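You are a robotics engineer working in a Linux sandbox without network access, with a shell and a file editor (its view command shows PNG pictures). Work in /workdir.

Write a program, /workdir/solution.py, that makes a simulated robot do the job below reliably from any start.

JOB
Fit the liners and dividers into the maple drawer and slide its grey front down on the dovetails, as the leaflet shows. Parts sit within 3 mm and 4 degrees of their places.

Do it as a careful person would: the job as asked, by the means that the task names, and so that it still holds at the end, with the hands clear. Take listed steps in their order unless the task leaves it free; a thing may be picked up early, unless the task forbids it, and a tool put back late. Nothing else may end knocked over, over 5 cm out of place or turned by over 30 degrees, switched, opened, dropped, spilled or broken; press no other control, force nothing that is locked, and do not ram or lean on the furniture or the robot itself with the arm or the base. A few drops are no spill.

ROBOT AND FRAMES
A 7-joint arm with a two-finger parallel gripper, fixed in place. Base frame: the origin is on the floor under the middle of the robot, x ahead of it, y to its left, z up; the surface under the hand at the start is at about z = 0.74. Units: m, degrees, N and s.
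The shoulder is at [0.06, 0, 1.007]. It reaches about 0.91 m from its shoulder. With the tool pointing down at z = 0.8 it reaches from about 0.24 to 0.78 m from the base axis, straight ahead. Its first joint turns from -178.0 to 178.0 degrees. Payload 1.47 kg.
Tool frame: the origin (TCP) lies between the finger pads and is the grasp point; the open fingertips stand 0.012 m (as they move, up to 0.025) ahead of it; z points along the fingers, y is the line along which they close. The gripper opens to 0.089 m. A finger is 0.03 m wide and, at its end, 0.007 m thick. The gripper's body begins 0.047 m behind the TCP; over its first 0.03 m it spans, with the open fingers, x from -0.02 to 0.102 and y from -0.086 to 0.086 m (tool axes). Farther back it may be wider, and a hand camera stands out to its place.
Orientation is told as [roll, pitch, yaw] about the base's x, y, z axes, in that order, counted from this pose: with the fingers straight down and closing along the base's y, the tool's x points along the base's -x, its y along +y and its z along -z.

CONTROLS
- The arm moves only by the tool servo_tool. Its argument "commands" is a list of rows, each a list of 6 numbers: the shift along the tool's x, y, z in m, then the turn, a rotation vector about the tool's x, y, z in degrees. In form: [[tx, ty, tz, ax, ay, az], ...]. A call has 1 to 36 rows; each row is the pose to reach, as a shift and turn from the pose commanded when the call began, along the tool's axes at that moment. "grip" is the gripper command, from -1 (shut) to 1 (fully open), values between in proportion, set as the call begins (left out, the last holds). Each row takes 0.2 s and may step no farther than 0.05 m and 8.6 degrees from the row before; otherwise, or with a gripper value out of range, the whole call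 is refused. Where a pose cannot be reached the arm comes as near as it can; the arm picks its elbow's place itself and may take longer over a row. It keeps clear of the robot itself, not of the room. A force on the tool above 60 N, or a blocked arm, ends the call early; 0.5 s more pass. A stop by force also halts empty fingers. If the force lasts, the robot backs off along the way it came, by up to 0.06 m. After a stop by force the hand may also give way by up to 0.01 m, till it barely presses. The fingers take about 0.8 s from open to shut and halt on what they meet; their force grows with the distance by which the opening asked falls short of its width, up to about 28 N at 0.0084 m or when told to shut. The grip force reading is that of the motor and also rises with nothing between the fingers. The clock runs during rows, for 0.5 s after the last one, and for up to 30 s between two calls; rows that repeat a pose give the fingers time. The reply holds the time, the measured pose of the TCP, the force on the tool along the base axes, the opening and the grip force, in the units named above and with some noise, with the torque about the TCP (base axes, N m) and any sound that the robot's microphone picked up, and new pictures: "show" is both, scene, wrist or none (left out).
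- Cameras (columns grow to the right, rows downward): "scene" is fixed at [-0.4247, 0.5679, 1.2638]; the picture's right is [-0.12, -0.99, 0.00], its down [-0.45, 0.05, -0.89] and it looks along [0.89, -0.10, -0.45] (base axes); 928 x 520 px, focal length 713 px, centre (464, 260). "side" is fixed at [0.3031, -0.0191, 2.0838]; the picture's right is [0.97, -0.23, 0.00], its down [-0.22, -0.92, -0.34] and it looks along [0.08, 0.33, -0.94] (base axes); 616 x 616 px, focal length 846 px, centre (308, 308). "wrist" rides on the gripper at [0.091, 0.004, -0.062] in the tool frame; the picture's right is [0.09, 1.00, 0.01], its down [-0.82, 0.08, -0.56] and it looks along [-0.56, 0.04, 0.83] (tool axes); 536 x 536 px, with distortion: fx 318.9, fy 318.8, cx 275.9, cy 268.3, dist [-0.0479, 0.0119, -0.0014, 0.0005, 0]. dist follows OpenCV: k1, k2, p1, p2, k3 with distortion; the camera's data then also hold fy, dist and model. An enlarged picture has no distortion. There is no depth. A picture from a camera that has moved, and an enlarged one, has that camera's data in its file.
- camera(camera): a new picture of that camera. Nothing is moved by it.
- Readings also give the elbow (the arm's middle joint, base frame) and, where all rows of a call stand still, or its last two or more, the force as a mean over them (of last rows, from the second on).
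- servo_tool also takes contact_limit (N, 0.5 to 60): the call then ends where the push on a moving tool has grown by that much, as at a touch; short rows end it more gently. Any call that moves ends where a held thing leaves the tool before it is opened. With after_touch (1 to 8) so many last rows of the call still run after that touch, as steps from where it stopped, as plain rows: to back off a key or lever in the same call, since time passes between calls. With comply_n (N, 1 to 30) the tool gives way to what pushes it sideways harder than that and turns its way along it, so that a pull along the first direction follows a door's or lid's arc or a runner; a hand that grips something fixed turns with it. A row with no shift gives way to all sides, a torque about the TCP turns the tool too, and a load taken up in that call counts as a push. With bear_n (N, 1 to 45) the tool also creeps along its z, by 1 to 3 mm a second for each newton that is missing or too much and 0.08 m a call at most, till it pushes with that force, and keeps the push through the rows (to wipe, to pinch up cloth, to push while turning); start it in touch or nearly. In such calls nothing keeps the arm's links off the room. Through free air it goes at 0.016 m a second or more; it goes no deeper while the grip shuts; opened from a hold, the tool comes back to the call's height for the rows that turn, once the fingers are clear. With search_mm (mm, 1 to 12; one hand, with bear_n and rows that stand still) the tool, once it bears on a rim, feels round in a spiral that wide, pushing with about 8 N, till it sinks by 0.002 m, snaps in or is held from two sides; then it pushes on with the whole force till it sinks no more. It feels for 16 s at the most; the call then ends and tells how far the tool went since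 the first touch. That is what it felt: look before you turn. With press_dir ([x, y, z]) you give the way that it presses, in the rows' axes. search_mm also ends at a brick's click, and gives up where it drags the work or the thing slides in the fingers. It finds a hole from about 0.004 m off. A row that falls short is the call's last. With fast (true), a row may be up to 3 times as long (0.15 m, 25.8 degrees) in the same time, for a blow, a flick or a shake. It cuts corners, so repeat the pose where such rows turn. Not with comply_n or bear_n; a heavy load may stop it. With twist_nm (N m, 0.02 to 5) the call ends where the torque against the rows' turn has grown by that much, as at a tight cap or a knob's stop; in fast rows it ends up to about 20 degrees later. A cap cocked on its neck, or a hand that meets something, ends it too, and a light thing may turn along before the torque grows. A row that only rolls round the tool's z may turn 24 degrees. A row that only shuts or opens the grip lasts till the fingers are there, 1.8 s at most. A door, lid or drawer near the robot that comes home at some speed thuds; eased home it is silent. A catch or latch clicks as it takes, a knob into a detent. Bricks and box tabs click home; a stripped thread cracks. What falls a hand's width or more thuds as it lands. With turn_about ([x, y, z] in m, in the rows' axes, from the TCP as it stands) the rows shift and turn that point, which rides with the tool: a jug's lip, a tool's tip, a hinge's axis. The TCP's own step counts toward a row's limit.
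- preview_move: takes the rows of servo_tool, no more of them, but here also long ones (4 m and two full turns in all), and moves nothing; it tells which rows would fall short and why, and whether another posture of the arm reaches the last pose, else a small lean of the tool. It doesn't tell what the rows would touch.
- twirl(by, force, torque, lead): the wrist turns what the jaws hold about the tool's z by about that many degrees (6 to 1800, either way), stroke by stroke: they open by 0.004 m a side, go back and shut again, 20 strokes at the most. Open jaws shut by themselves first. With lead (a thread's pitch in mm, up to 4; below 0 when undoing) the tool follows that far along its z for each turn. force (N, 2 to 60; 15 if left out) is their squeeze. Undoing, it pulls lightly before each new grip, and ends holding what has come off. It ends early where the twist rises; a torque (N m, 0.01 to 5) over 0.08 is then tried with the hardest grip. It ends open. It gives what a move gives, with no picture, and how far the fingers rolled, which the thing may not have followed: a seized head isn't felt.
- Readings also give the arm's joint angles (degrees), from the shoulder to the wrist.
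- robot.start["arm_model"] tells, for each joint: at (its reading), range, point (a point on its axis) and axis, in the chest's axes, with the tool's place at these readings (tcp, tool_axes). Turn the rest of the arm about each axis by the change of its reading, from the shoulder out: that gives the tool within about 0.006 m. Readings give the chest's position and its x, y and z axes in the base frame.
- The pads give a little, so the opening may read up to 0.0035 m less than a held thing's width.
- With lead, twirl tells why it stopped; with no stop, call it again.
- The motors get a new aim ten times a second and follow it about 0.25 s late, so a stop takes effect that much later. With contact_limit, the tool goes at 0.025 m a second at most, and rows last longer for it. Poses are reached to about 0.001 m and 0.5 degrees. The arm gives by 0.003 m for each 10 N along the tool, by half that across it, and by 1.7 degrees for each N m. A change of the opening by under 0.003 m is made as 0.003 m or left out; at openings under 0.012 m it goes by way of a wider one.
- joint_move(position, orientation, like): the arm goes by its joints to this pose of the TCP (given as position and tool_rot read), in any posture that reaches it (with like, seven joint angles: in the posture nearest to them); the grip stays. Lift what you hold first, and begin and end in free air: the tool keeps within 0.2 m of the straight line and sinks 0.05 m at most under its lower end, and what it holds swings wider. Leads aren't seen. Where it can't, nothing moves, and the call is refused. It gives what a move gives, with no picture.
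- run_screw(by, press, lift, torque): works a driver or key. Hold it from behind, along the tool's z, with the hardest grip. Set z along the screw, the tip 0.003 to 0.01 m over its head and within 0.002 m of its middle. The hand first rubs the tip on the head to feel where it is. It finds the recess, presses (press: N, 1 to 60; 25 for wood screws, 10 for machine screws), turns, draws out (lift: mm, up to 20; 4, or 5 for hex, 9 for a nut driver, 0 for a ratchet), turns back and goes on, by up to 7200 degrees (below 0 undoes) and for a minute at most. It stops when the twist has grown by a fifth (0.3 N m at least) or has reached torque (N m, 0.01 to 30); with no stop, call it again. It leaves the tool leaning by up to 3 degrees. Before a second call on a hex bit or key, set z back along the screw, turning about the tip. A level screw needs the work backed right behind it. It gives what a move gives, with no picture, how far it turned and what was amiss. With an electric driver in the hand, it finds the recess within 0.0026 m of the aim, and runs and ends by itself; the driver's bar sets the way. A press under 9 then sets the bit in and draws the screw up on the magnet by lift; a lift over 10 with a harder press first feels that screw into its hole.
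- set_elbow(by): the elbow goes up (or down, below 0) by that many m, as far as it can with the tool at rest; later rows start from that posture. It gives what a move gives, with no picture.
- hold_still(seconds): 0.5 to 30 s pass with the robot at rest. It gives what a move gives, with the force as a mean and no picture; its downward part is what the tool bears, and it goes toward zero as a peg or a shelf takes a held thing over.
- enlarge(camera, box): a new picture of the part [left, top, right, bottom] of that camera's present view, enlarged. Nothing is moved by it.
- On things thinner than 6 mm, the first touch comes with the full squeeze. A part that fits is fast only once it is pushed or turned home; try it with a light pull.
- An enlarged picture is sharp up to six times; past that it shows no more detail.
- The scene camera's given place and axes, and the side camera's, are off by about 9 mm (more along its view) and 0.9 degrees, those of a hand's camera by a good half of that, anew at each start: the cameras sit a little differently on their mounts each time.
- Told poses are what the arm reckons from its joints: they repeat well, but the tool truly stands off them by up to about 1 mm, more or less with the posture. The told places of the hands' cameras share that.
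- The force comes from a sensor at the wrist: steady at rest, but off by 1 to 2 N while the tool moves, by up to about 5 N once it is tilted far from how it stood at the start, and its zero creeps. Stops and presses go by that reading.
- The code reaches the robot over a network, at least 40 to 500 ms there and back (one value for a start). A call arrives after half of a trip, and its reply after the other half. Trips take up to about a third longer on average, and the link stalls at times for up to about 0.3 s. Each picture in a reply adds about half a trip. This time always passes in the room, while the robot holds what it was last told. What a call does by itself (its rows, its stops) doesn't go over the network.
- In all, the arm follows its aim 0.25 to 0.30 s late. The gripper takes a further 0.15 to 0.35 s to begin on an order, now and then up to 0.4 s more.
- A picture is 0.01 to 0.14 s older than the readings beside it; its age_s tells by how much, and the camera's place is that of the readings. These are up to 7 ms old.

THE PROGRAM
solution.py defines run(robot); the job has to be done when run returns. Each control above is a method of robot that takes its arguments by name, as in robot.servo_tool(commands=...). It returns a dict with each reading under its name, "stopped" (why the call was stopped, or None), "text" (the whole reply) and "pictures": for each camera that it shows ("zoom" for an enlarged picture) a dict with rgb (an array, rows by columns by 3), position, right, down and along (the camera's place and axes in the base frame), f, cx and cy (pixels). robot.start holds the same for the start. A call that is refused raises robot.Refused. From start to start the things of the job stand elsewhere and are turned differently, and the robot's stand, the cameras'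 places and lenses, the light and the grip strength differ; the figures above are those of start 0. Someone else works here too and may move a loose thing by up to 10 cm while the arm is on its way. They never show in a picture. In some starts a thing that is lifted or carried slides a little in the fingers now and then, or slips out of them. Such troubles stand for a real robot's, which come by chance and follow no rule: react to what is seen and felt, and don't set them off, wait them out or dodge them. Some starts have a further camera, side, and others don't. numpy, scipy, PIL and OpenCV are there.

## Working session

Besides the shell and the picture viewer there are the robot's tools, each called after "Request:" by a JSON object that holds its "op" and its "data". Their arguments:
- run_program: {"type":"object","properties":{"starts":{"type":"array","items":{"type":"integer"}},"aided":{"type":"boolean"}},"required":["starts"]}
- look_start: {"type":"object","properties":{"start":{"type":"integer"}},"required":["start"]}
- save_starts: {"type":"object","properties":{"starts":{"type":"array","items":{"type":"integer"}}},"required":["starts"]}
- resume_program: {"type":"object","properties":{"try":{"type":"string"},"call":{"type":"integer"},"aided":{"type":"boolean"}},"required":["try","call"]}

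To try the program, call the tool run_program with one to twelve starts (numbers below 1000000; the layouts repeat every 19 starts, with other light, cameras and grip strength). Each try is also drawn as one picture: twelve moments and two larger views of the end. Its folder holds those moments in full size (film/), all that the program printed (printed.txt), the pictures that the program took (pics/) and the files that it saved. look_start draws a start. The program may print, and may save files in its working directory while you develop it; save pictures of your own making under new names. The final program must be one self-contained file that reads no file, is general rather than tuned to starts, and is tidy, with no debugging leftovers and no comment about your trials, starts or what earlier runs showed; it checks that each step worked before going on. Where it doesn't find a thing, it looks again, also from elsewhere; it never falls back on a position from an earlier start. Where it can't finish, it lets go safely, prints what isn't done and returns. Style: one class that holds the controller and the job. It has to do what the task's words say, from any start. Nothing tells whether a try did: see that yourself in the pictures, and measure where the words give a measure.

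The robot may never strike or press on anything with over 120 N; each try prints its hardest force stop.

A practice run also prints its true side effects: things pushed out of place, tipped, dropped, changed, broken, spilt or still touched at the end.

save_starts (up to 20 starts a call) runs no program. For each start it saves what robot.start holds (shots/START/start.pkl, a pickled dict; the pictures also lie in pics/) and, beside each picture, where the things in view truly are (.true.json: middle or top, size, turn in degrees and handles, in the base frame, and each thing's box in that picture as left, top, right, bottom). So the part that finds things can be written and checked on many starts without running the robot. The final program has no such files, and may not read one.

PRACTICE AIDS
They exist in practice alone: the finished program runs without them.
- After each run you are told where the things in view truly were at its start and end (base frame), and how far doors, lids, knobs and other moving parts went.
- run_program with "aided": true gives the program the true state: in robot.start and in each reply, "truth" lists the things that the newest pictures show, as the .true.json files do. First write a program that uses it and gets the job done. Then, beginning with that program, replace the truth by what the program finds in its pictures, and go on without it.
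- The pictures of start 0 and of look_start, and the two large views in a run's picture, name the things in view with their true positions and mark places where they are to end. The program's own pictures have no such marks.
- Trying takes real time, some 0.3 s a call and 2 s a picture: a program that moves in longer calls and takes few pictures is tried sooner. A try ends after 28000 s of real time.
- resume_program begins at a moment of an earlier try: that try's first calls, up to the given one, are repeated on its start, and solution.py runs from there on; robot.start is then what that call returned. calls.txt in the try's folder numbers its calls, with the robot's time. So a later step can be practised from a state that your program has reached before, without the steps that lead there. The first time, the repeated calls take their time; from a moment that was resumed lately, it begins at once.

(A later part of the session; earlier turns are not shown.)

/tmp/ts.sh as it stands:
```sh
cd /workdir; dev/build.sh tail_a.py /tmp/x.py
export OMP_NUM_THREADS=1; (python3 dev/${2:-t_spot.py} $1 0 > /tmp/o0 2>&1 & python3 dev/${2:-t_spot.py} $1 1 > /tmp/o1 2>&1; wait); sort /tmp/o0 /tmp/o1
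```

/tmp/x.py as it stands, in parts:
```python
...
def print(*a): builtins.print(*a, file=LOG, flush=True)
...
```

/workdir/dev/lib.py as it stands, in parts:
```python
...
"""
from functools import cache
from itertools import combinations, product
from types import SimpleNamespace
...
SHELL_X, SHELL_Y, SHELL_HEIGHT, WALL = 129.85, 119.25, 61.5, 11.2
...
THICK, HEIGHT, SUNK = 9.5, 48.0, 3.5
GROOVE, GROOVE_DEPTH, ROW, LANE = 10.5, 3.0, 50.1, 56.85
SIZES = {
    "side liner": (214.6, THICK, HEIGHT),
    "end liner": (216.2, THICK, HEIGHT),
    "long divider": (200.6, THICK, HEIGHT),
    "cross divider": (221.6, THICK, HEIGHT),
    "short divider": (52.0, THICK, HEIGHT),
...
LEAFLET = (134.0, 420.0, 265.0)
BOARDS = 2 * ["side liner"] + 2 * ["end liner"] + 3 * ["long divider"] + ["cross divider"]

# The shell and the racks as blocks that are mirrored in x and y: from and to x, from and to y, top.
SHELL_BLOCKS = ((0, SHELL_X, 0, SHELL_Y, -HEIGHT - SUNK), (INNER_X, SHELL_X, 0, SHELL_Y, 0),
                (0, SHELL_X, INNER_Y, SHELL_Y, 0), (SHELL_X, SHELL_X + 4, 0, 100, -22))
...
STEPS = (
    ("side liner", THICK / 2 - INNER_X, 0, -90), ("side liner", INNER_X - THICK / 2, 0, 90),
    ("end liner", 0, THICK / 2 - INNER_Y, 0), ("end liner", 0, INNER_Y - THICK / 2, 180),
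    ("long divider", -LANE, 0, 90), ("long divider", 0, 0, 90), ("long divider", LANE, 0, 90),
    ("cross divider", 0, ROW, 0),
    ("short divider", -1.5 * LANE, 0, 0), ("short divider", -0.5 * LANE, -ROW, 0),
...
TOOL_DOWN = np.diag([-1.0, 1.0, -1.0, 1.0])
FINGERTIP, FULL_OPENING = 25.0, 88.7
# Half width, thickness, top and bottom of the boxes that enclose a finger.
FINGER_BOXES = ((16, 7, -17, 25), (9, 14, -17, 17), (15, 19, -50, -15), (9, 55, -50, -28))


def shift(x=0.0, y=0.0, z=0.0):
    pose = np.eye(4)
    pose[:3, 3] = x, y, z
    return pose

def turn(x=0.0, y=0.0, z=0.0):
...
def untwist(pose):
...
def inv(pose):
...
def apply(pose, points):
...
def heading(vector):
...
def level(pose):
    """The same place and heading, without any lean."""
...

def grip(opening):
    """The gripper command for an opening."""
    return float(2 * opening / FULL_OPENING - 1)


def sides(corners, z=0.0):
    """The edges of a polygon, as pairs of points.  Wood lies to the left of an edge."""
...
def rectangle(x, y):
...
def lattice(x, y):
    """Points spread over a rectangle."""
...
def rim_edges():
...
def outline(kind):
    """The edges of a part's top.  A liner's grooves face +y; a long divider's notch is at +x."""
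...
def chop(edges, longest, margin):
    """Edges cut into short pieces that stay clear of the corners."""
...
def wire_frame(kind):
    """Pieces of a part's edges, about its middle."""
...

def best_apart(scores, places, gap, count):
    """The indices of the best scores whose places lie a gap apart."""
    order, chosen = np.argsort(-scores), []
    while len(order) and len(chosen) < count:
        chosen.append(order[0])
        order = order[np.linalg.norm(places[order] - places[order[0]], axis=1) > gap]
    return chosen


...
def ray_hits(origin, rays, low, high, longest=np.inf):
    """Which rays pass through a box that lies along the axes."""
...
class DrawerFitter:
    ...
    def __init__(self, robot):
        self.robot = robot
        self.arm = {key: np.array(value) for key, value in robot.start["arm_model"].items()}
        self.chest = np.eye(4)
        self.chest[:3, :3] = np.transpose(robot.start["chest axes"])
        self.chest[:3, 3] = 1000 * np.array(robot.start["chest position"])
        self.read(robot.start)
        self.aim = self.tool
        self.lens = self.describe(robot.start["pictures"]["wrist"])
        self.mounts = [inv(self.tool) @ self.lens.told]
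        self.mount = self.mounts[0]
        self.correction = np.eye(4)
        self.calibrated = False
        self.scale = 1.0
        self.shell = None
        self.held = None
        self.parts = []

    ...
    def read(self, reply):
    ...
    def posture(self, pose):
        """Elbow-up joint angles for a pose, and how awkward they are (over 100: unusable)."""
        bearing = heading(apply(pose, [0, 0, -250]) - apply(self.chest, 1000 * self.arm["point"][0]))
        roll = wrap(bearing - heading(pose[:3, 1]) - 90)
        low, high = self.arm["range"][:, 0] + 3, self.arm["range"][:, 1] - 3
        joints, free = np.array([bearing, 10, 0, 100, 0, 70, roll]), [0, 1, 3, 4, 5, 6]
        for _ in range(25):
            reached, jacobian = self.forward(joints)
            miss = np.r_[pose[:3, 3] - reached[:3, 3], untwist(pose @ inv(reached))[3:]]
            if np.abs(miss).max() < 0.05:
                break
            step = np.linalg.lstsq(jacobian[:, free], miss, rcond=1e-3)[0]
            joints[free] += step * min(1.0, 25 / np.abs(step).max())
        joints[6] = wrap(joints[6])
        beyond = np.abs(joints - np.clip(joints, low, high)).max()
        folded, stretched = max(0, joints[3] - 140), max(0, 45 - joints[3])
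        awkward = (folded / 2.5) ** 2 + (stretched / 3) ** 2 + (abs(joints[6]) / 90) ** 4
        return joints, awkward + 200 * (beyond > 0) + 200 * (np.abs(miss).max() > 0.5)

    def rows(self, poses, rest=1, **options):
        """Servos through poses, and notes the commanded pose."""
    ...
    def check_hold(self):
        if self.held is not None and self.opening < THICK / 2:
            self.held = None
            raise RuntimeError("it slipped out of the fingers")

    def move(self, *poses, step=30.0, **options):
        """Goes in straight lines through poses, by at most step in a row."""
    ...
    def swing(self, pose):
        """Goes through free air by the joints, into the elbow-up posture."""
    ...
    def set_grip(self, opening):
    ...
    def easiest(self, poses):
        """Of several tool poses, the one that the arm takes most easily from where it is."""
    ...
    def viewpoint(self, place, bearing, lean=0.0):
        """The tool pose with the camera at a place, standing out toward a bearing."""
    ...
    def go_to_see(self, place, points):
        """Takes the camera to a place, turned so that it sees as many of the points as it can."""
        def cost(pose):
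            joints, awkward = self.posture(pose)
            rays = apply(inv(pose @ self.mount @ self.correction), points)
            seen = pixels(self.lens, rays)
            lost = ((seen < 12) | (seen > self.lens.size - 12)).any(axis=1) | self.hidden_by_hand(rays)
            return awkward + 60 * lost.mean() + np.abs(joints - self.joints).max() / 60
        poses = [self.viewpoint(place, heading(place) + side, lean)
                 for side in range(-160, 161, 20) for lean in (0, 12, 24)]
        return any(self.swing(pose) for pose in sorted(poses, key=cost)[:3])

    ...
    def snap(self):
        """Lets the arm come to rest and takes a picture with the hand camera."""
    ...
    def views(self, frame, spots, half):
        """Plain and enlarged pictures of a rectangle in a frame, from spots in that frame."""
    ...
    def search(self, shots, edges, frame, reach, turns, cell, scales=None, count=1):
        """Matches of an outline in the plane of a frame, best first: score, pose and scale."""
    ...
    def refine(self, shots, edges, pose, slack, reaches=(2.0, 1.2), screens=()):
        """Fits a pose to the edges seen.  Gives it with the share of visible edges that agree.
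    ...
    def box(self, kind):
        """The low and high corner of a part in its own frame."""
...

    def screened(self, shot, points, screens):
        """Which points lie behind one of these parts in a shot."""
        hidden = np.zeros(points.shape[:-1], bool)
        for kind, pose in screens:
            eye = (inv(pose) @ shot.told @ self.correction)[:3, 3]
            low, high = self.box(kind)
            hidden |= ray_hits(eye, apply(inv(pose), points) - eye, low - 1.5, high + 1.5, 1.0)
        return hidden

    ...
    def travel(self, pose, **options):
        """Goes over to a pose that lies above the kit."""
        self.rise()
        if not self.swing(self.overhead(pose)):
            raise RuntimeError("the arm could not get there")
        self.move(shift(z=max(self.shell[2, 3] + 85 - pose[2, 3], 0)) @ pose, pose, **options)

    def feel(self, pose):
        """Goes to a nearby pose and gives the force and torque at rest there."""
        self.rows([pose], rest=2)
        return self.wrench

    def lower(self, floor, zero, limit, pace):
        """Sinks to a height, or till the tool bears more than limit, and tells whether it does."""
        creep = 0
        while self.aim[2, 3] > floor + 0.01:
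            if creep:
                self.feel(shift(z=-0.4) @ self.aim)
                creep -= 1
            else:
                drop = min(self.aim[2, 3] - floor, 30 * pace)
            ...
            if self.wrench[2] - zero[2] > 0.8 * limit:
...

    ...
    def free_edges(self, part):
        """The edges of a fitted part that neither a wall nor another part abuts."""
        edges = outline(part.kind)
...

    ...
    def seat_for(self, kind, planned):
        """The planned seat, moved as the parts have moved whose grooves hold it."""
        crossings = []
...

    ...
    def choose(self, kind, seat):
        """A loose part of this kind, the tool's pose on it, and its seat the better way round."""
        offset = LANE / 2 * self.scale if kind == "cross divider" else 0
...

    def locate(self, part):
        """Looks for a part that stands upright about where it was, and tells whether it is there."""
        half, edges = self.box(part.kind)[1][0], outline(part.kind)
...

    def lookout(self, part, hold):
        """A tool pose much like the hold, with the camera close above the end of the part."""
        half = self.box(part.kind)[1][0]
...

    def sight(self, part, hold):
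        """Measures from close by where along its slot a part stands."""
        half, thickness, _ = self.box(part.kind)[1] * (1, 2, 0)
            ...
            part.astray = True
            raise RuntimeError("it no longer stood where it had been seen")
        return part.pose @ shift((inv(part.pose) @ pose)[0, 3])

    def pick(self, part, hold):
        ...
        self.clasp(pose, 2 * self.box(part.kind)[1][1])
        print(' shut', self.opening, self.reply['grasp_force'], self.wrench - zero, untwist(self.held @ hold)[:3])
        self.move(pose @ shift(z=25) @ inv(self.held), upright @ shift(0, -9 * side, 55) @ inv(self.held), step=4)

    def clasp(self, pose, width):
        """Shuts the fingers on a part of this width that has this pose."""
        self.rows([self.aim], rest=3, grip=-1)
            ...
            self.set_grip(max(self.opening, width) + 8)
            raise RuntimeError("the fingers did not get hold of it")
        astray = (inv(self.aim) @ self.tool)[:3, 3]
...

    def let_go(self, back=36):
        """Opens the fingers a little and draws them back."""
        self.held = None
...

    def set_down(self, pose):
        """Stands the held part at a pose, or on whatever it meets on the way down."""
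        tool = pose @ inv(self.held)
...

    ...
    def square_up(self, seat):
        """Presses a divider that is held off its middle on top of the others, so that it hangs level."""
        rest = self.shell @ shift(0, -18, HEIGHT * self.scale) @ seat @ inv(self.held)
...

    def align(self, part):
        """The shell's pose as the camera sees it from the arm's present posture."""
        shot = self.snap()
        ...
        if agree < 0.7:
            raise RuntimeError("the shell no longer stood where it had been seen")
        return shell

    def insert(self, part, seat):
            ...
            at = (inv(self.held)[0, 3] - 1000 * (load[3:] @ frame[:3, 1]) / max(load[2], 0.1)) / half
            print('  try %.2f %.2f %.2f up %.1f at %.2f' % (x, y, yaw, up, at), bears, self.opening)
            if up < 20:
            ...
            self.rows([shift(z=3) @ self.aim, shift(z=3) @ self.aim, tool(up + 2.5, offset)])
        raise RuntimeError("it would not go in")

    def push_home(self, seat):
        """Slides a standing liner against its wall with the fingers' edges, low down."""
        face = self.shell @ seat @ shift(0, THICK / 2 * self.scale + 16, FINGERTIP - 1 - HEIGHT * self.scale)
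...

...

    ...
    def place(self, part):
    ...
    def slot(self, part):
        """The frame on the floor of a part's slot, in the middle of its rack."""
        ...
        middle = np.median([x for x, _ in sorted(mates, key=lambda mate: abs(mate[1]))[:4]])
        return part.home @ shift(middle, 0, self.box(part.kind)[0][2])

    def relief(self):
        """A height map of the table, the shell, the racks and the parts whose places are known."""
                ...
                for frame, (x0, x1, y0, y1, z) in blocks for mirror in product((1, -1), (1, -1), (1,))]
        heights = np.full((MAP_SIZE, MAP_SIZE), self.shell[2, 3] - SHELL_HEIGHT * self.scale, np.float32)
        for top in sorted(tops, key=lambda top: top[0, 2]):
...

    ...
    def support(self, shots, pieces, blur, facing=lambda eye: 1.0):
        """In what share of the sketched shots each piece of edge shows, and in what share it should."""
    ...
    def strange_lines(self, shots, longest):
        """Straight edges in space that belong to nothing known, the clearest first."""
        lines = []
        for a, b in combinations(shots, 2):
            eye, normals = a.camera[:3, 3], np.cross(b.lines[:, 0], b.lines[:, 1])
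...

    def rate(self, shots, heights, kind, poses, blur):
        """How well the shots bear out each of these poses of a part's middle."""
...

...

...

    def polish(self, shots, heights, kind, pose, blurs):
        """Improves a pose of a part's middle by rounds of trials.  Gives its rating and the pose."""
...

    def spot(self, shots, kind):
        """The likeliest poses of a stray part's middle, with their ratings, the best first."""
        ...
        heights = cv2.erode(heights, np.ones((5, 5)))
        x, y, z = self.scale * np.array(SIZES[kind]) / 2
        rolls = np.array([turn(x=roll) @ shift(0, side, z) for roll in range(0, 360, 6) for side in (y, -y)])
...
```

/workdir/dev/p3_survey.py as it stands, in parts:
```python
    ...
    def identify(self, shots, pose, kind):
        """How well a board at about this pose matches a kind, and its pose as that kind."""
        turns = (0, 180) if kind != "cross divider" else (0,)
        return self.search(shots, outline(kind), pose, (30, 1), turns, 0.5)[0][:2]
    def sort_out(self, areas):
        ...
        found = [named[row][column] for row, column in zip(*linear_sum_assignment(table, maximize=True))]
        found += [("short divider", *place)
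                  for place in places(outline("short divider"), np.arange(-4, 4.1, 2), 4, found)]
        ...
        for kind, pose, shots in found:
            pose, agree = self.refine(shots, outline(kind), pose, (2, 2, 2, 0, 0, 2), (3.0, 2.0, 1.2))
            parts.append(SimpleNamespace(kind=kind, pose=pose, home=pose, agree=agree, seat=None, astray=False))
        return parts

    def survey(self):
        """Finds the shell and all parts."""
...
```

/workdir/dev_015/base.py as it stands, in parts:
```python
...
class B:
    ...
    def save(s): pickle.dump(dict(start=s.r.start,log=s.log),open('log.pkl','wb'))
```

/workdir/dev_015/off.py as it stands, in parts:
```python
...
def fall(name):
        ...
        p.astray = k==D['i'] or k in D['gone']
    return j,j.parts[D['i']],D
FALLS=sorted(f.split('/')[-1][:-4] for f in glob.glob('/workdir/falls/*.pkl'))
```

```bash
cd /workdir; cat > dev/p4_job.py <<'E'

    # Going about

    def overhead(self, pose, height):
        """The pose at a height above the rim, moved toward the middle of the arm's reach if need be."""
        pose = shift(z=self.shell[2, 3] + height - pose[2, 3]) @ pose
        outward = np.r_[pose[:2, 3], 0] / np.linalg.norm(pose[:2, 3])
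        step = shift(*(8 * np.sign(520 - pose[:3, 3] @ outward) * outward))
        for _ in range(12):
            if self.posture(pose)[1] < 40:
                break
            pose = step @ pose
        return pose

    def lifted(self, pose, height):
        """The pose straight above from which the way leads on to a carrying height."""
        return shift(z=max(self.shell[2, 3] + height - 55 - pose[2, 3], 0)) @ pose

    def rise(self, height=LOW):
        """Goes straight up till the hand and its load are clear of the kit, then to a carrying height."""
        if self.aim[2, 3] < self.shell[2, 3] + height - 5:
            self.move(self.lifted(self.aim, height), self.overhead(self.aim, height))

    def travel(self, pose, height=LOW, **options):
        """Goes over to a pose that lies above the kit."""
        self.rise(height)
        if not (self.swing(self.overhead(pose, height))
                and self.move(self.lifted(pose, height), pose, **options)):
            raise RuntimeError("the arm could not get there")

    def feel(self, pose):
        """Goes to a nearby pose and gives the force and torque at rest there."""
        self.rows([pose], rest=2)
        return self.wrench

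    def poise(self, pose):
        """Like feel, in free air, where the tool must stand at its aim."""
        self.feel(pose)
        if np.linalg.norm((self.tool - pose)[:3, 3]) > 1.6:
            self.aim = self.tool
            self.feel(pose)
        return self.wrench

    def lower(self, floor, zero, limit, pace):
        """Sinks to a height, or till the tool bears more than limit, and tells whether it does."""
        creep = 0
        for _ in range(80):
            if self.aim[2, 3] < floor + 0.01:
                return False
            if creep:
                self.feel(shift(z=-0.4) @ self.aim)
                creep -= 1
            else:
                below = shift(z=-min(self.aim[2, 3] - floor, 30 * pace)) @ self.aim
                creep = 0 if self.move(below, step=pace, rest=0, contact_limit=limit) else 4
            print('     z %.1f' % (self.tool[2, 3] - floor), creep, (self.wrench - zero)[:3] @ self.tool[:3, :3], (self.wrench - zero)[3:] @ self.tool[:3, :3])  # DBG
            if self.wrench[2] - zero[2] > 0.8 * limit:
                return True
        raise RuntimeError("the arm could not get down there")

    # Watching the drawer

    def fitted(self):
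        return [part for part in self.parts if part.seat is not None]

    def free_edges(self, part):
        """The edges of a fitted part that neither a wall nor another part abuts."""
        edges = outline(part.kind)
        middle = edges.mean(axis=1)
        free = (np.abs(middle[:, 0]) < SIZES[part.kind][0] / 2 - 1) | (part.kind == "front")
        return edges[free & ((middle[:, 1] > 0) | ("liner" not in part.kind))]

    def drawer_edges(self):
        edges = [apply(part.seat, self.free_edges(part) * self.scale) / self.scale for part in self.fitted()]
        return np.concatenate([rim_edges()] + edges)

    def watch_shell(self):
        """Measures from above where the shell stands, looking farther if it was moved.  Gives the shots."""
        for height in (380, 450, None):
            shots = self.views(self.shell, [(0, 0, 250)], (133, 127))
            shell, agree = self.refine(shots, rim_edges(), self.shell, (3, 3, 0, 0, 0, 2), (4.0, 2.0, 1.2))
            print('inspect', untwist(inv(self.shell) @ shell)[[0, 1, 5]], round(agree, 2))  # DBG
            if agree > 0.75:
                self.shell = shell
                return shots
            if height:
                shots = shots[:1] + self.views(self.shell, [(0, 0, height)], (240, 230))[:1]
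                pose = self.search(shots, rim_edges(), self.shell, 130, np.arange(-42, 43, 2), 2.0)[0][1]
                self.shell = self.search(shots, rim_edges(), pose, 16, np.arange(-2, 2.1, 0.5), 1.0)[0][1]
        raise RuntimeError("the shell was not seen where it had been")

    def inspect(self):
        """Measures where the fitted parts stand in the shell, and notes which are plainly in place."""
        shots = self.watch_shell()
        for part in self.fitted():
            pose, agree = self.refine(shots, self.free_edges(part), self.shell @ part.seat, (1, 1, 0, 0, 0, 0.5))
            part.seat = inv(self.shell) @ pose
            part.in_place = agree > 0.88 and np.abs(untwist(inv(part.planned) @ part.seat)).max() < 1.8
            print('   ', part.kind, untwist(inv(part.planned) @ part.seat)[[0, 1, 5]], round(agree, 2))  # DBG

    def seat_for(self, kind, planned):
        """The planned seat, moved as the parts have moved whose grooves hold it."""
        crossings = []
        for part in self.fitted():
            other = inv(planned) @ part.planned
            half, other_half = self.half(kind)[0], self.half(part.kind)[0]
            if abs(other[1, 0]) > 0.9 and abs(other[0, 3]) < half + THICK and abs(other[1, 3]) < other_half:
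                point = [other[0, 3], 0, 0]
                moved = apply(inv(planned) @ part.seat @ inv(other), point) - point
                crossings.append((point[0], *moved[:2]))
        if not crossings:
            return planned
        at, along, across = np.transpose(crossings)
        slope = np.polyfit(at, across, 1)[0]
        x, y = ((values.max() + values.min()) / 2 for values in (along, across - slope * at))
        return planned @ shift(x, y) @ turn(z=np.degrees(slope))

    # Taking a part

    def crowded(self, pose):
        """On which side of a board (1, -1 or 0 for none) the tall front leaves the hand no room."""
        x, y, _ = (inv(pose) @ self.parts[-1].pose)[:3, 3]
        return int(np.sign(y)) if 10 < abs(y) < 65 and abs(x) < 190 else 0

    def choose(self, kind, seat):
        """A loose part of this kind, the tool's pose on it, and its seat the better way round."""
        offset = LANE / 2 * self.scale if kind == "cross divider" else 0
        flips = (0, 180) if kind in ("cross divider", "short divider") else (0,)
        options = []
        for part in self.parts:
            if part.kind == kind and part.seat is None:
                crowded = abs(self.crowded(part.pose))
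                depth = 11 if crowded else 28
                for way, flip, lean in product((0, 180), flips, (0,) if crowded else (0, 10, 20)):
                    hold = (turn(z=way) @ TOOL_DOWN @ shift(offset, 0, depth / 2) @ turn(y=lean)
                            @ shift(z=depth / 2 - FINGERTIP))
                    poses = part.pose @ hold, self.shell @ seat @ turn(z=flip) @ hold
                    poses = [shift(z=up) @ pose for pose in poses for up in (0, 80)]
                    cost = sum(self.posture(pose)[1] for pose in poses + [self.lookout(part, hold)])
                    options.append((cost + 2 * lean + 1000 * crowded, part, hold, seat @ turn(z=flip)))
        return min(options, key=lambda option: option[0])[1:]

    def locate(self, part):
        """Looks for a part that stands upright about where it was, and tells whether it is there."""
        half, edges = self.half(part.kind)[0], outline(part.kind)
        away = self.crowded(part.pose)
        spots = [(way * 35, way * 10 - 15 * away if away else way * 30, 220) for way in (1, -1)]
        shots = self.views(part.pose, spots, (half + 35, 25))
        turns = np.add.outer(part.ways, np.linspace(-1, 1, 7) * np.degrees(1.5 / half)).ravel()
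        score, pose, _ = self.search(shots, edges, part.pose, (40, 3), turns, 0.5)[0]
        pose, agree = self.refine(shots, edges, pose, (2, 2, 0, 0, 0, 2), (1.5, 1.0))
        print(' locate', untwist(inv(part.pose) @ pose)[[0, 1, 2, 5]], round(score, 2), round(agree, 2))  # DBG
        if score > 0.42 and agree > 0.75:
            part.pose, part.ways, part.astray = pose, (0,), False
        return not part.astray

    def lookout(self, part, hold):
        """A tool pose much like the hold, with the camera close above the end of the part."""
        half = self.half(part.kind)[0]
        over = np.sign(hold[0, 0]) * (half - 10) if half > 50 else 0
        return self.viewpoint(apply(part.pose, [over, 0, 140]), heading((part.pose @ hold)[:3, 0]), 18)

    def sight(self, part, hold):
        """Measures from close by where along its slot a part stands."""
        half, flank, _ = self.half(part.kind)
        self.travel(self.lookout(part, hold), grip=grip(2 * flank + 8))
        shot = self.snap()
        eye = (inv(part.pose) @ shot.told)[0, 3]
        ends = np.array([[(x, y - 1.6, 0), (x, y + 1.6, 0)]
                         for x in (-half, half) for y in (-2.4, -0.8, 0.8, 2.4) if abs(x - eye) < 50])
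        pose, agree = self.refine([shot], outline(part.kind), part.pose, (0, 2, 0, 0, 0, 1))
        y = untwist(inv(part.pose) @ pose)[[1, 5]]  # DBG
        pose, found = self.refine([shot], ends / self.scale, pose, (2, 0, 0, 0, 0, 0), (2.5, 1.2))
        print(' end 0', untwist(inv(part.pose) @ pose)[0].round(2), round(found, 2), 'y', y, round(agree, 2))  # DBG
        if agree < 0.4 or found < 0.3:
            raise RuntimeError("it no longer stood where it had been seen")
        return part.pose @ shift((inv(part.pose) @ pose)[0, 3])

    def pick(self, part, hold):
        """Lifts a part out of its slot.  One that stands by the front is first tipped away from it."""
        part.astray = True
        pose = upright = self.sight(part, hold)
        self.move(shift(z=45) @ pose @ hold)
        zero, side = self.poise(self.aim), self.crowded(pose)
        if side:
            pose = upright @ shift(y=-side) @ turn(x=8 * side)
            self.move(shift(z=18) @ pose @ hold)
            self.move(shift(z=7) @ pose @ hold, step=1.5, rest=0, contact_limit=5)
            pose = upright @ shift(y=-5 * side) @ turn(x=8 * side)
            self.move(shift(z=7) @ pose @ hold, step=1)
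        if self.lower((pose @ hold)[2, 3], zero, 2, 0.5 if side else 3):
            self.feel(shift(z=1.5) @ self.aim)
        self.clasp(pose, 2 * self.half(part.kind)[1])
        print(' shut', self.opening, self.reply['grasp_force'], self.wrench - zero, untwist(self.held @ hold)[:3])  # DBG
        self.move(pose @ shift(z=25) @ inv(self.held), upright @ shift(0, -9 * side, 55) @ inv(self.held), step=4)

    def clasp(self, pose, width):
        """Shuts the fingers on a part of this width that has this pose."""
        self.rows([self.aim], rest=3, grip=-1)
        if abs(self.opening - width) > 3:
            print(' clasp', self.opening, width)  # DBG
            self.let_go()
            raise RuntimeError("the fingers did not get hold of it")
        x, _, z = (inv(self.aim) @ self.tool)[:3, 3]
        self.held = shift(-x, 0, -z) @ inv(self.aim) @ pose
        self.width = self.opening

    def let_go(self):
        """Opens the fingers a little and draws them back."""
        self.held = None
        self.set_grip(self.opening + 6)
        self.move(self.aim @ shift(z=-BACK), step=12)

    def set_down(self, pose, height=LOW):
        """Stands the held part at a pose, or on whatever it meets on the way down."""
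        tool = pose @ inv(self.held)
        self.travel(shift(z=60) @ tool, height)
        self.lower(tool[2, 3] - 8, self.poise(self.aim), 3.5, 1.5)
        print(' set down', (self.tool - tool)[:3, 3])  # DBG
        self.let_go()
        self.rise(height)

    def put_back(self, part):
        """Stands the held part in its slot, or in another if the hand has no room there."""
        if self.crowded(part.pose):
            top = shift(z=2 * self.half(part.kind)[2]) @ inv(self.held)
            tools = [slot @ turn(z=way) @ top for slot in self.free_slots(part) for way in (0, 180)]
            part.pose = self.easiest(tools) @ self.held
        self.set_down(part.pose)

    # Fitting a part

    def square_up(self, seat):
        """Presses a divider that is held off its middle on top of the others, so that it hangs level."""
        rest = self.shell @ shift(0, -18, HEIGHT * self.scale) @ seat @ inv(self.held)
        self.travel(shift(z=32) @ rest)
        self.lower(rest[2, 3] - 5, self.poise(self.aim), 7, 1.5)
        print(' square', self.tool[2, 3] - rest[2, 3], self.wrench)  # DBG
        self.move(shift(z=28) @ rest)

    def align(self, part):
        """The shell's pose as the camera sees it from the arm's present posture."""
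        shot = self.snap()
        screens = [(part.kind, shift(z=-slid) @ shot.tool @ self.held) for slid in (0, 20)]
        shell, agree = self.refine([shot], self.drawer_edges(), self.shell, (2, 2, 0, 0, 0, 1),
                                   (3.0, 2.0, 1.2), screens)
        print(' align', untwist(inv(self.shell) @ shell)[[0, 1, 2, 5]], round(agree, 2), self.opening)  # DBG
        if agree < 0.7:
            raise RuntimeError("the shell no longer stood where it had been seen")
        return shell

    def insert(self, part, seat):
        """Lowers the held part into its seat and lets go.  Tells whether it was felt to go all the way.

        Where it catches, the likeliest place of the gap that is not yet ruled out is tried next.
        """
        entry = {"front": SHELL_HEIGHT, "side liner": HEIGHT + SUNK}.get(part.kind, HEIGHT) * self.scale
        half = self.half(part.kind)[0]
        aside = {"front": 0, "short divider": 0, "cross divider": 10}.get(part.kind, 32)
        above = self.shell @ seat @ shift(aside * np.sign(self.held[0, 0]), 0, entry + 28) @ inv(self.held)
        if part.kind == "cross divider":
            self.square_up(seat)
            self.move(above)
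        else:
            self.travel(above)
        frame = self.align(part) @ seat

        def tool(up, offset=(0, 0, 0)):
            along, across, skew = offset
            return frame @ shift(along, across, up) @ turn(z=np.degrees(skew / half)) @ inv(self.held)

        def passes(offset, at):
            """The chance, for each place of the gap, that the part clears it at this share of its half length."""
            along, across, skew = np.moveaxis(offset - gaps, -1, 0)
            along = along * np.sign(at) if abs(at) > 0.7 and part.kind in BOARDS else np.abs(along)
            return expit((0.8 - along) / 0.15) * expit((0.7 - np.abs(across + at * skew)) / 0.15)

        zero = self.poise(tool(entry + 26))
        rng = np.random.default_rng(0)
        gaps = rng.normal(size=(3000, 3)) * rng.choice([0.4, 0.4, 1.0], (3000, 1)) * (1.3, 1, half / 250)
        belief = np.ones(len(gaps))
        for _ in range(20 if part.kind == "front" else 10):
            bears = (self.lower(tool(entry - 7)[2, 3], zero, 0.9, 0.6)
                     or self.lower(tool(-5)[2, 3], zero, 2.5, 0.8 if part.kind == "cross divider" else 1.5))
            load = self.wrench - zero
            x, y, up, _, _, yaw = untwist(inv(frame) @ self.tool @ self.held)
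            at = (inv(self.held)[0, 3] - 1000 * (load[3:] @ frame[:3, 1]) / max(load[2], 0.1)) / half
            print('  try %.2f %.2f %.2f up %.1f at %.2f' % (x, y, yaw, up, at), bears, self.opening)  # DBG
            if up < 20:
                self.let_go()
                return bears and up < 1.5
            belief *= 1 - 0.95 * passes(np.array([x, y, np.radians(yaw) * half]), np.clip(at, -1, 1))
            trials = gaps[rng.choice(len(gaps), 150, p=belief / belief.sum()), None]
            offset = trials[np.argmax((passes(trials, -1) * passes(trials, 1)) @ belief), 0]
            self.rows([shift(z=3) @ self.aim, shift(z=3) @ self.aim, tool(up + 2.5, offset)])
        raise RuntimeError("it would not go in")

    def push_home(self, seat):
        """Slides a standing liner against its wall with the fingers' edges, low down."""
        face = self.shell @ seat @ shift(0, THICK / 2 * self.scale + 16, FINGERTIP - 1 - HEIGHT * self.scale)
        home = self.easiest([face @ turn(z=way) @ TOOL_DOWN for way in (90, -90)])

        def tool(gap):
            return shift(*(gap * face[:3, 1])) @ home

        self.travel(shift(z=60) @ tool(26), grip=grip(60))
        if not self.move(tool(26), step=4, rest=0, contact_limit=6):
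            raise RuntimeError("something lay in the fingers' way")
        self.move(tool(2), tool(0), tool(-1.5), step=2)
        self.move(tool(8), step=4)

    def press_home(self, part, seat):
        """Presses with shut fingers where a part's top belongs.  Tells whether it is there, at its full depth."""
        x = LANE / 2 * self.scale if part.kind == "cross divider" else 0
        top = self.shell @ seat @ shift(x, 5 if "liner" in part.kind else 0)
        tool = self.easiest([top @ turn(z=way) @ TOOL_DOWN @ shift(z=-FINGERTIP) for way in (0, 180)])
        self.travel(shift(z=70) @ tool, grip=-0.97)
        zero = self.poise(self.aim)
        bears = self.lower(tool[2, 3] - 4, zero, 1.5, 1.5)
        if bears and self.tool[2, 3] < tool[2, 3] + 22:
            bears = self.lower(tool[2, 3] - 6, zero, 7, 0.6)
        print(' press', bears, self.tool[2, 3] - tool[2, 3], self.wrench - zero)  # DBG
        return bears and self.tool[2, 3] < tool[2, 3] + 1.5

    def install(self, part, hold, planned):
        """Takes a part from its rack to its seat, and checks that it sits there."""
        seat, liner = self.seat_for(part.kind, planned), "liner" in part.kind
        print('==', part.kind, untwist(inv(planned) @ seat)[[0, 1, 5]], 'from', untwist(inv(self.bench) @ part.pose)[[0, 1, 2, 5]], 't', self.reply['time'])  # DBG
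        self.pick(part, hold)
        try:
            down = self.insert(part, seat @ shift(y=19 * liner))
        except RuntimeError:
            over_seat = np.linalg.norm((self.tool - self.shell @ seat)[:2, 3]) < 40
            if self.held is not None or liner or not over_seat:
                raise
            down = False
        if liner:
            self.push_home(planned)
        if not (down or self.press_home(part, seat)):
            raise RuntimeError("it did not sit down in its seat")
        part.seat, part.planned, part.astray = seat, planned, False
        self.inspect()
        if not part.in_place:
            if liner:
                self.push_home(planned)
            if not self.press_home(part, seat):
                part.seat, part.astray = None, True
                raise RuntimeError("it was not in its seat")
            if liner:
                self.inspect()

    def fit(self, kind, x, y, yaw):
        """Does one step of the leaflet, and starts it afresh after a setback."""
        top = (SIZES["front"][2] - SHELL_HEIGHT if kind == "front" else -SUNK) * self.scale
        seat = shift(x * self.scale, y * self.scale, top) @ turn(z=yaw)
        count, setback, part = len(self.fitted()), None, None
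        for _ in range(6):
            try:
                if self.held is not None:
                    self.put_back(part)
                if setback:
                    self.inspect()
                for part in self.parts:
                    if part.astray:
                        self.retrieve(part)
                if len(self.fitted()) == count:
                    part, hold, planned = self.choose(kind, seat)
                    self.install(part, hold, planned)
                return
            except RuntimeError as error:
                print(' SETBACK', error, apply(inv(self.bench), self.tool[:3, 3]), self.reply['time'], 'call', self.robot.n)  # DBG
                setback, self.mishap = error, self.tool[:3, 3]
        raise setback
E
cat > /tmp/new5.py <<'E'

    def right_way_up(self, shots, kind, pose):
        """The pose of a divider's middle, turned over if its notches show on the wrong edge."""
        if kind not in NOTCHES:
            return pose
        places, edge = NOTCHES[kind]
        _, y, z = self.half(kind) * (1, 1, edge)
        cuts = self.scale * np.add.outer(places, (-GROOVE / 2, GROOVE / 2)).ravel()
        lines = np.concatenate([sides([(y, 0), (y, z), (-y, z), (-y, 0)], x)[:3, :, [2, 0, 1]] for x in cuts])
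        poses = np.array([pose, pose @ turn(x=180)])
        total, count, _ = self.evidence(shots, kind, poses, chop(lines, 12, 1), 1.0)
        print(' way up', (total - 0.4 * count).sum(axis=1))  # DBG
        return poses[(total - 0.4 * count).sum(axis=1).argmax()]

    def examine(self, kind, pose):
        """Looks closely from all round at a part whose middle is at about this pose.  Gives rating and pose."""
        shots = self.views(level(pose), AROUND, (self.half(kind)[0] + 25, 50))[1::2]
        score, pose = (self.spot(shots, kind) + [(0.0, pose)])[0]
        print(' examine', round(score, 2), untwist(inv(self.bench) @ pose), 'call', self.robot.n)  # DBG
        return score, self.right_way_up(shots, kind, pose)

    def hunt(self, part):
        """Searches the bench for a part, outward from the last mishap.  Gives the pose of its middle."""
        first = apply(inv(self.bench), self.mishap)[:2]
        others = sorted(product((-90, 90), range(-450, 451, 180)), key=lambda spot: np.linalg.norm(spot - first))
        for x, y in [first] + others:
            guesses = self.spot(self.views(self.bench @ shift(x, y, -20), AROUND, (125, 125)), part.kind)
            guesses = [guess for guess in guesses if guess[0] > 0.45]
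            places = np.array([pose[:3, 3] for _, pose in guesses])
            for k in best_apart(np.array([score for score, _ in guesses]), places, 40, 2):
                print(' guess', (round(x), round(y)), round(guesses[k][0], 2), untwist(inv(self.bench) @ guesses[k][1]))  # DBG
                score, pose = self.examine(part.kind, guesses[k][1])
                if score > 0.66:
                    return pose
        raise LookupError(f"a {part.kind} has fallen and was not found")

    # Standing a stray part up again

    def free_slots(self, part):
        """The empty slots for boards in which the hand has room, the nearest to a part's own first."""
        slots = [self.slot(other) for other in self.parts
                 if other.kind in BOARDS and (other is part or other.seat is not None)]
        loose = [other.pose for other in self.parts if other is not part and other.seat is None]
        slots = [slot for slot in slots
                 if not self.crowded(slot) and all(abs((inv(slot) @ pose)[1, 3]) > 15 for pose in loose)]
        return sorted(slots, key=lambda slot: np.linalg.norm((slot - part.home)[:3, 3]))

    def stands(self, part, on_end):
        """Poses of a part's middle in which it stands on a rack, either upright or on one end."""
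        x, _, z = self.half(part.kind)
        short = part.kind == "short divider"
        if on_end:
            posts, tips = (0,) if short else (-62, 62), [shift(z=x) @ turn(y=tip) for tip in (90, -90)]
        else:
            posts, tips = (0,), [shift(z=z) @ turn(x=tip) for tip in ((0,) if part.kind in NOTCHES else (0, 180))]
        return [slot @ shift(post * self.scale) @ turn(z=way) @ tip for slot in self.free_slots(part)[:4]
                for post in posts for way in range(0, 360, 45 if short else 180) for tip in tips]

    def has_room(self, heights, tool, opening):
        """Whether the hand, opened this far, is clear of all that is known on its way in to a pose."""
        return all(self.above(heights, apply(tool @ shift(z=-back), hand(round(opening)))).min() > 0
                   for back in (0, BACK / 2, BACK))

    def holds(self, heights, kind, middle):
        """Ways to take a part at this pose: cost, the tool's pose on its middle, and the width held."""
        half, found = self.half(kind), []
        pad = lattice(14, 17)[:, [0, 2, 1]] + (0, 0, 4)
        pad = np.array(list(product(np.arange(-14, 15, 2.0), [0], np.arange(-14, 22.1, 1.5))))
        frames = [turn(), turn(x=90), turn(z=90)]
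        for frame, angle, way in product(frames, range(0, 360, 15), (0, 180)):
            facing = frame @ turn(y=angle) @ turn(z=way)
            x, y, z = np.abs(half @ frame[:3, :3])
            if 2 * y > 60 or tilt(middle @ facing) > 56:
                continue
            spots = np.array(list(product(np.linspace(-x, x, 17), [0], np.arange(-z - 12, z + 12, 2.0))))
            spots = apply(frame, spots) - 22 * facing[:3, 2]
            touch = spots[:, None] + apply(facing, pad)
            inside = (np.abs(touch) < half).all(axis=2)
            area = 3.0 * inside.sum(axis=1) + 1e-6
            lever = 3.0 * (touch[..., 0] * inside).sum(axis=1) / area
            costs = 1000 / area + (lever / 25) ** 2 + (tilt(middle @ facing) / 25) ** 2
            wood = (wire_frame(kind) * self.scale - spots[:, None]) @ facing[:3, :3]
            for low, high in BODY_BOXES:
                costs += 100 * ((wood > np.subtract(low, 8)) & (wood < np.add(high, 8))).all(axis=2).any(axis=1)
            poses = ((costs[k], shift(*spots[k]) @ facing, 2 * y) for k in np.argsort(costs) if costs[k] < 30)
            found += islice((pose for pose in poses if self.has_room(heights, middle @ pose[1], 2 * y + 6)), 4)
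        return found

    def transfers(self, heights, kind, middle, goals):
        """Yields the ways to carry a part from one pose to a goal, the best first: goal, hold and width."""
        def in_reach(tool):
            return all(self.posture(pose)[1] < 12 and not self.near_leaflet(pose)
                       for pose in (tool, tool @ shift(z=-BACK), self.lifted(tool @ shift(z=-BACK), HIGH)))

        holds = [option for option in self.holds(heights, kind, middle) if in_reach(middle @ option[1])]
        options = [(cost + (tilt(goal @ hold) / 25) ** 2, goal, hold, width)
                   for cost, hold, width in holds for goal in goals if tilt(goal @ hold) < 80]
        for _, goal, hold, width in sorted(options, key=lambda option: option[0]):
            tool = goal @ hold
            if self.has_room(heights, shift(z=-4) @ tool, width + 8) and in_reach(tool):
                yield goal, hold, width

    def plan_rescue(self, heights, part, middle):
        """The transfers that stand a part upright: one, or two with a new hold while it stands on end."""
        upright = self.stands(part, False)
        for only in self.transfers(heights, part.kind, middle, upright):
            return [only]
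        for first in islice(self.transfers(heights, part.kind, middle, self.stands(part, True)), 12):
            for second in self.transfers(heights, part.kind, first[0], upright):
                return [first, second]
        return []

    def transfer(self, heights, middle, goal, hold, width):
        """Carries a part from one pose of its middle to another."""
        tool = middle @ hold
        spare = next((gap for gap in (36, 20, 12) if self.has_room(heights, tool, width + gap)), 6)
        self.travel(shift(z=40) @ tool @ shift(z=-BACK), HIGH, grip=grip(width + spare))
        self.move(tool @ shift(z=-BACK), tool, step=2.5, rest=0, contact_limit=3)
        short = (inv(self.aim) @ tool)[2, 3]
        print(' approach', round(tilt(tool)), round(tilt(goal @ hold)), spare, round(width), 'short', round(short, 1), self.joints, 'call', self.robot.n)  # DBG
        if np.linalg.norm((self.aim - tool)[:3, 3]) > 4:
            self.move(self.aim @ shift(z=short - BACK))
            raise RuntimeError("something lay in the fingers' way")
        self.feel(self.aim @ shift(z=-1.5 * bool(self.reply["stopped"])))
        self.clasp(middle, width)
        self.move(shift(z=55) @ self.aim, step=4)
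        try:
            self.set_down(goal, HIGH)
        finally:
            if self.held is not None:
                self.set_down(middle, HIGH)

    def retrieve(self, part):
        """Finds a part that has gone astray and, if it has fallen, stands it on a rack again."""
        if self.locate(part):
            return
        if part.kind == "front":
            raise RuntimeError("it no longer stands in its rack")
        self.set_grip(THICK)
        middle = self.hunt(part)
        heights = cv2.dilate(self.relief(), np.ones((3, 3))) + 0.5
        plan = self.plan_rescue(heights, part, middle)
        if not plan:
            raise RuntimeError("it lies where the fingers can't get at it")
        for goal, hold, width in plan:
            self.transfer(heights, middle, goal, hold, width)
            middle = goal
        part.pose, part.ways = level(middle) @ shift(z=self.half(part.kind)[2]), (0, 180)
        if not self.locate(part):
            raise RuntimeError("it did not stand where it was put")

    # The job

    def retire(self):
        """Sets down whatever is still held, and takes the hand clear."""
        if self.held is not None:
            self.lower(self.shell[2, 3] - SHELL_HEIGHT * self.scale, self.feel(self.aim), 3.5, 3)
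            self.let_go()
        if self.shell is not None:
            self.rise()

    def run(self):
        steps = list(STEPS)
        try:
            self.survey()
            while steps:
                self.fit(*steps[0])
                steps.pop(0)
        except (RuntimeError, LookupError, self.robot.Refused) as error:
            print(traceback.format_exc()[-600:])  # DBG
            print(f"Stopped at the {steps[0][0]}: {error}.")
            print("Not fitted:", ", ".join(step[0] for step in steps))
        with suppress(RuntimeError, self.robot.Refused):
            self.retire()
E
python3 - <<'E'
p='/workdir/dev/p5_stray.py'; s=open(p).read()
a=s.index("    def rate"); b=s.index("    def polish")
s=s[:a]+'''    def evidence(self, shots, kind, poses, pieces, blur):
        """The support for pieces of edge on a part, for each pose of its middle, and where the pieces then lie."""
        middle = pieces.mean(axis=1)
        outward = np.sign(middle) * (np.abs(middle) > self.half(kind) - 0.01)
        turns, places = poses[:, :3, :3], poses[:, None, :3, 3]

        def facing(eye):
            """An edge between two faces that are both in sight counts for less."""
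            return np.array([0, 1, 0.4])[(((eye - places) @ turns - middle) * outward > 0).sum(axis=-1)]

        placed = (pieces.reshape(-1, 3) @ turns.transpose(0, 2, 1) + places).reshape(len(poses), -1, 2, 3)
        return *self.support(shots, placed, blur, facing), placed.mean(axis=2)

    def rate(self, shots, heights, kind, poses, blur):
        """How well the shots bear out all four sides of a part, for each of these poses of its middle."""
        pieces, half = wire_frame(kind) * self.scale, self.half(kind)
        total, count, points = self.evidence(shots, kind, poses, pieces, blur)
        rims = np.transpose([way * pieces[..., axis].mean(axis=1) > half[axis] - 0.01
                             for axis, way in product((0, 2), (1, -1))])
        rims = rims / rims.sum(axis=0)
        shares = (total @ rims + 0.02) / (count @ rims + 0.04)
        clear = self.above(heights, points)
        buried, afloat = (clear < -3).mean(axis=1), np.clip(clear.min(axis=1) - 6, 0, 20)
        return np.exp(np.log(shares).mean(axis=1)) - 2 * buried - 0.02 * afloat

'''+s[b:]
s=s.replace("x, y, z = self.scale * np.array(SIZES[kind]) / 2","x, y, z = self.half(kind)")
s=s.replace("shift(middle, 0, self.box(part.kind)[0][2])","shift(middle, 0, -2 * self.half(part.kind)[2])")
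s=s.replace('''        heights = np.full((MAP''','''        depth, width, height = LEAFLET
        tops += [apply(self.leaflet, sides(rectangle(depth * (1.2 - share), width / 2), height * share)[:, 0] + (1.2 * depth, 0, 0))
                 for share in np.linspace(0, 1, 60)]
        heights = np.full((MAP''')
s=s.replace("        lines = []\n        for a, b in comb","        lines = [np.empty((0, 2, 3))]\n        for a, b in comb")
s+=open('/tmp/new5.py').read().replace("        pad = lattice(14, 17)[:, [0, 2, 1]] + (0, 0, 4)\n","")
open(p,'w').write(s)

p='/workdir/dev/p0_head.py'; s=open(p).read()
s=s.replace("from functools import cache\nfrom itertools import combinations, product","from contextlib import suppress\nfrom functools import cache\nfrom itertools import combinations, islice, product")
s=s.replace('''
# The shell and the racks as''','''# Where a divider's notches may be, either way round, and whether in its top (1) or bottom (-1).
NOTCHES = {"long divider": ((-ROW, ROW), 1), "cross divider": ((-LANE, 0, LANE), -1)}

# The shell and the racks as''')
s=s.replace('''(9, 55, -50, -28))
''','''(9, 55, -50, -28))
# Low and high corners of the boxes that enclose the body with the camera, and the wrist.
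BODY_BOXES = (((-22, -64, -95), (115, 64, -47)), ((-58, -50, -290), (58, 50, -77)))
# Carrying heights above the rim, the way back from a hold, and the camera's places round a stray part.
LOW, HIGH, BACK = 140.0, 290.0, 38.0
AROUND = ((60, 70, 240), (-60, 70, 240), (-60, -70, 240), (60, -70, 240))
''')
s=s.replace('''def grip(opening)''','''def tilt(tool):
    """How far a tool pose leans from pointing straight down."""
    return np.degrees(np.arccos(np.clip(-tool[2, 2], -1, 1)))


def grip(opening)''')
s=s.replace('''def best_apart''','''@cache
def hand(opening):
    """Points that fill the hand, in the tool's frame.  The fingers draw back as they open."""
    back = 55 - np.sqrt(55 ** 2 - (opening / 2 - 8.5) ** 2)
    boxes = [(low, high, 8 + (high[2] - low[2]) / 10) for low, high in BODY_BOXES]
    boxes += [((-x, side * opening / 2, top - back), (x, side * (opening / 2 + y), tip - back), 8)
              for x, y, top, tip in FINGER_BOXES for side in (1, -1)]
    return np.array([point for low, high, gap in boxes for point in
                     product(*(np.linspace(a, b, int(abs(b - a) / gap + 1.99)) for a, b in zip(low, high)))])


def best_apart''')
s=s.replace('''        self.shell = None
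        self.held = None
''','''        self.shell = self.bench = self.leaflet = None
        self.held = self.width = self.mishap = None
''')
open(p,'w').write(s)

p='/workdir/dev/p1_motion.py'; s=open(p).read()
s=s.replace("self.opening < THICK / 2","self.opening < self.width / 2")
s=s.replace("        return joints, awkward + 200","        awkward += (max(0, 15 - joints[5]) / 2) ** 2 + (abs(joints[4]) / 80) ** 4\n        return joints, awkward + 200")
s+='''
    def near_leaflet(self, pose):
        """Whether the hand would come close to the leaflet."""
        if self.leaflet is None:
            return False
        x, y, z = apply(inv(self.leaflet) @ pose, hand(20)).T
        depth, width, height = LEAFLET
        return ((x > z * depth / height - 15) & (np.abs(y) < width / 2 + 45) & (z < height + 15)).any()

'''
open(p,'w').write(s)

p='/workdir/dev/p2_vision.py'; s=open(p).read()
a=s.index("    def box"); b=s.index("    def screened")
s=s[:a]+'''    def half(self, kind):
        """Half the length, thickness and height of a part."""
        return self.scale * np.array(SIZES[kind]) / 2

'''+s[b:]
s=s.replace('''            low, high = self.box(kind)
            hidden |= ray_hits(eye, apply(inv(pose), points) - eye, low - 1.5, high + 1.5, 1.0)''','''            low, high = self.half(kind) * [(-1, -1, -2), (1, 1, 0)]
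            hidden |= ray_hits(eye, apply(inv(pose), points) - eye, low - 1.5, high + 1.5, 1.0)''')
s=s.replace("        return any(self.swing(pose) for pose in sorted(poses, key=cost)[:3])","        poses = [pose for pose in poses if not self.near_leaflet(shift(z=-40) @ pose)]\n        return any(self.swing(pose) for pose in sorted(poses, key=cost)[:3])")
open(p,'w').write(s)

p='/workdir/dev/p3_survey.py'; s=open(p).read()
s=s.replace('''            pose, agree = self.refine(shots, outline(kind), pose, (2, 2, 2, 0, 0, 2), (3.0, 2.0, 1.2))
            parts.append(SimpleNamespace(kind=kind, pose=pose, home=pose, agree=agree, seat=None, astray=False))''','''            pose, agree = self.refine(shots, outline(kind), pose, (2, 2, 2, 0, 0, 2), (3.0, 2.0, 1.2))
            print('  part', kind, untwist(inv(self.bench) @ pose)[[0, 1, 2, 5]], round(agree, 2))  # DBG
            parts.append(SimpleNamespace(kind=kind, pose=pose, home=pose, ways=(0,), astray=False,
                                         planned=None, seat=None, in_place=False))''')
import re
s=re.sub(r"(?m)^(\s+print\(.*\))$",r"\1  # DBG",s)
s=s.replace("            else:\n                print('refused', side, self.posture(pose))  # DBG\n","")
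open(p,'w').write(s)

p='/workdir/dev/off.py'; s=open(p).read()
s=s.replace("    return j,j.parts[D['i']],D","    j.leaflet=pickle.load(open('/workdir/dev/leaflets.pkl','rb'))[name.rsplit('_',1)[0]]; j.robot.n=0\n    return j,j.parts[D['i']],D")
open(p,'w').write(s)
E
grep -n "self.box" dev/p*.py
cat > dev/t_plan.py <<'E'
import sys,os; sys.path.insert(0,'/workdir/dev')
from off import *
import lib
for f in FALLS[int(sys.argv[2])::2]:
    j,p,D=fall(f); t=D['truth']; c=np.array(t['centre'])*1000; W=[]
    lib.print=lambda *a: W.append(a[1])
    S=D['near'][1::2]
    if sys.argv[1]=='new' or not os.path.exists(f'/tmp/pose_{f}.npy'):
        G=j.spot(S,p.kind); np.save(f'/tmp/pose_{f}.npy',j.right_way_up(S,p.kind,G[0][1]))
    M=np.load(f'/tmp/pose_{f}.npy'); t0=time.time()
    H=cv2.dilate(j.relief(), np.ones((3, 3))) + 0.5
    plan=j.plan_rescue(H,p,M); out=[]; m=M
    for goal,hold,w in plan: out.append('w%.0f x%.0f %.0f>%.0f'%(w,hold[0,3],tilt(m@hold),tilt(goal@hold))); m=goal
    print(f,p.kind[:5],'tilt',t['tilt'],round(180-tilt(M)),*W,'holds',len(j.holds(H,p.kind,M)),out,'%.1fs'%(time.time()-t0),flush=True)
E
bash /tmp/ts.sh new t_plan.py
```

```text
                                  ~~~~~~~~~~^^^^^^^^^^^^^^^^^^^^^^^
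                                  ~~~~~~~~~~^^^^^^^^^^^^^^^^^^^^^^^
                ~~~~~~~~~~~~~~^^^^^^^^^^^^^^^^^^^^^^^^^^^^^^^^^^^^^
                ~~~~~~~~~~~~~~^^^^^^^^^^^^^^^^^^^^^^^^^^^^^^^^^^^^^
            ~~~~~~~~~~~~~~~~~~~~~~~~~~~~~~^~~~~~~~~~~~~~~~
            ~~~~~~~~~~~~~~~~~~~~~~~~~~~~~~^~~~~~~~~~~~~~~~
    for only in self.transfers(heights, part.kind, middle, upright):
    for only in self.transfers(heights, part.kind, middle, upright):
    holds = [option for option in self.holds(heights, kind, middle) if in_reach(middle @ option[1])]
    holds = [option for option in self.holds(heights, kind, middle) if in_reach(middle @ option[1])]
    plan=j.plan_rescue(H,p,M); out=[]; m=M
    plan=j.plan_rescue(H,p,M); out=[]; m=M
    wood = (wire_frame(kind) * self.scale - spots[:, None]) @ facing[:3, :3]
    wood = (wire_frame(kind) * self.scale - spots[:, None]) @ facing[:3, :3]
  File "/workdir/dev/lib.py", line 1397, in holds
  File "/workdir/dev/lib.py", line 1397, in holds
  File "/workdir/dev/lib.py", line 1410, in transfers
  File "/workdir/dev/lib.py", line 1410, in transfers
  File "/workdir/dev/lib.py", line 1421, in plan_rescue
  File "/workdir/dev/lib.py", line 1421, in plan_rescue
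  File "/workdir/dev/t_plan.py", line 12, in <module>
  File "/workdir/dev/t_plan.py", line 12, in <module>
Traceback (most recent call last):
Traceback (most recent call last):
ValueError: operands could not be broadcast together with shapes (32,2,3) (612,1,3) 
ValueError: operands could not be broadcast together with shapes (48,2,3) (612,1,3) 
```

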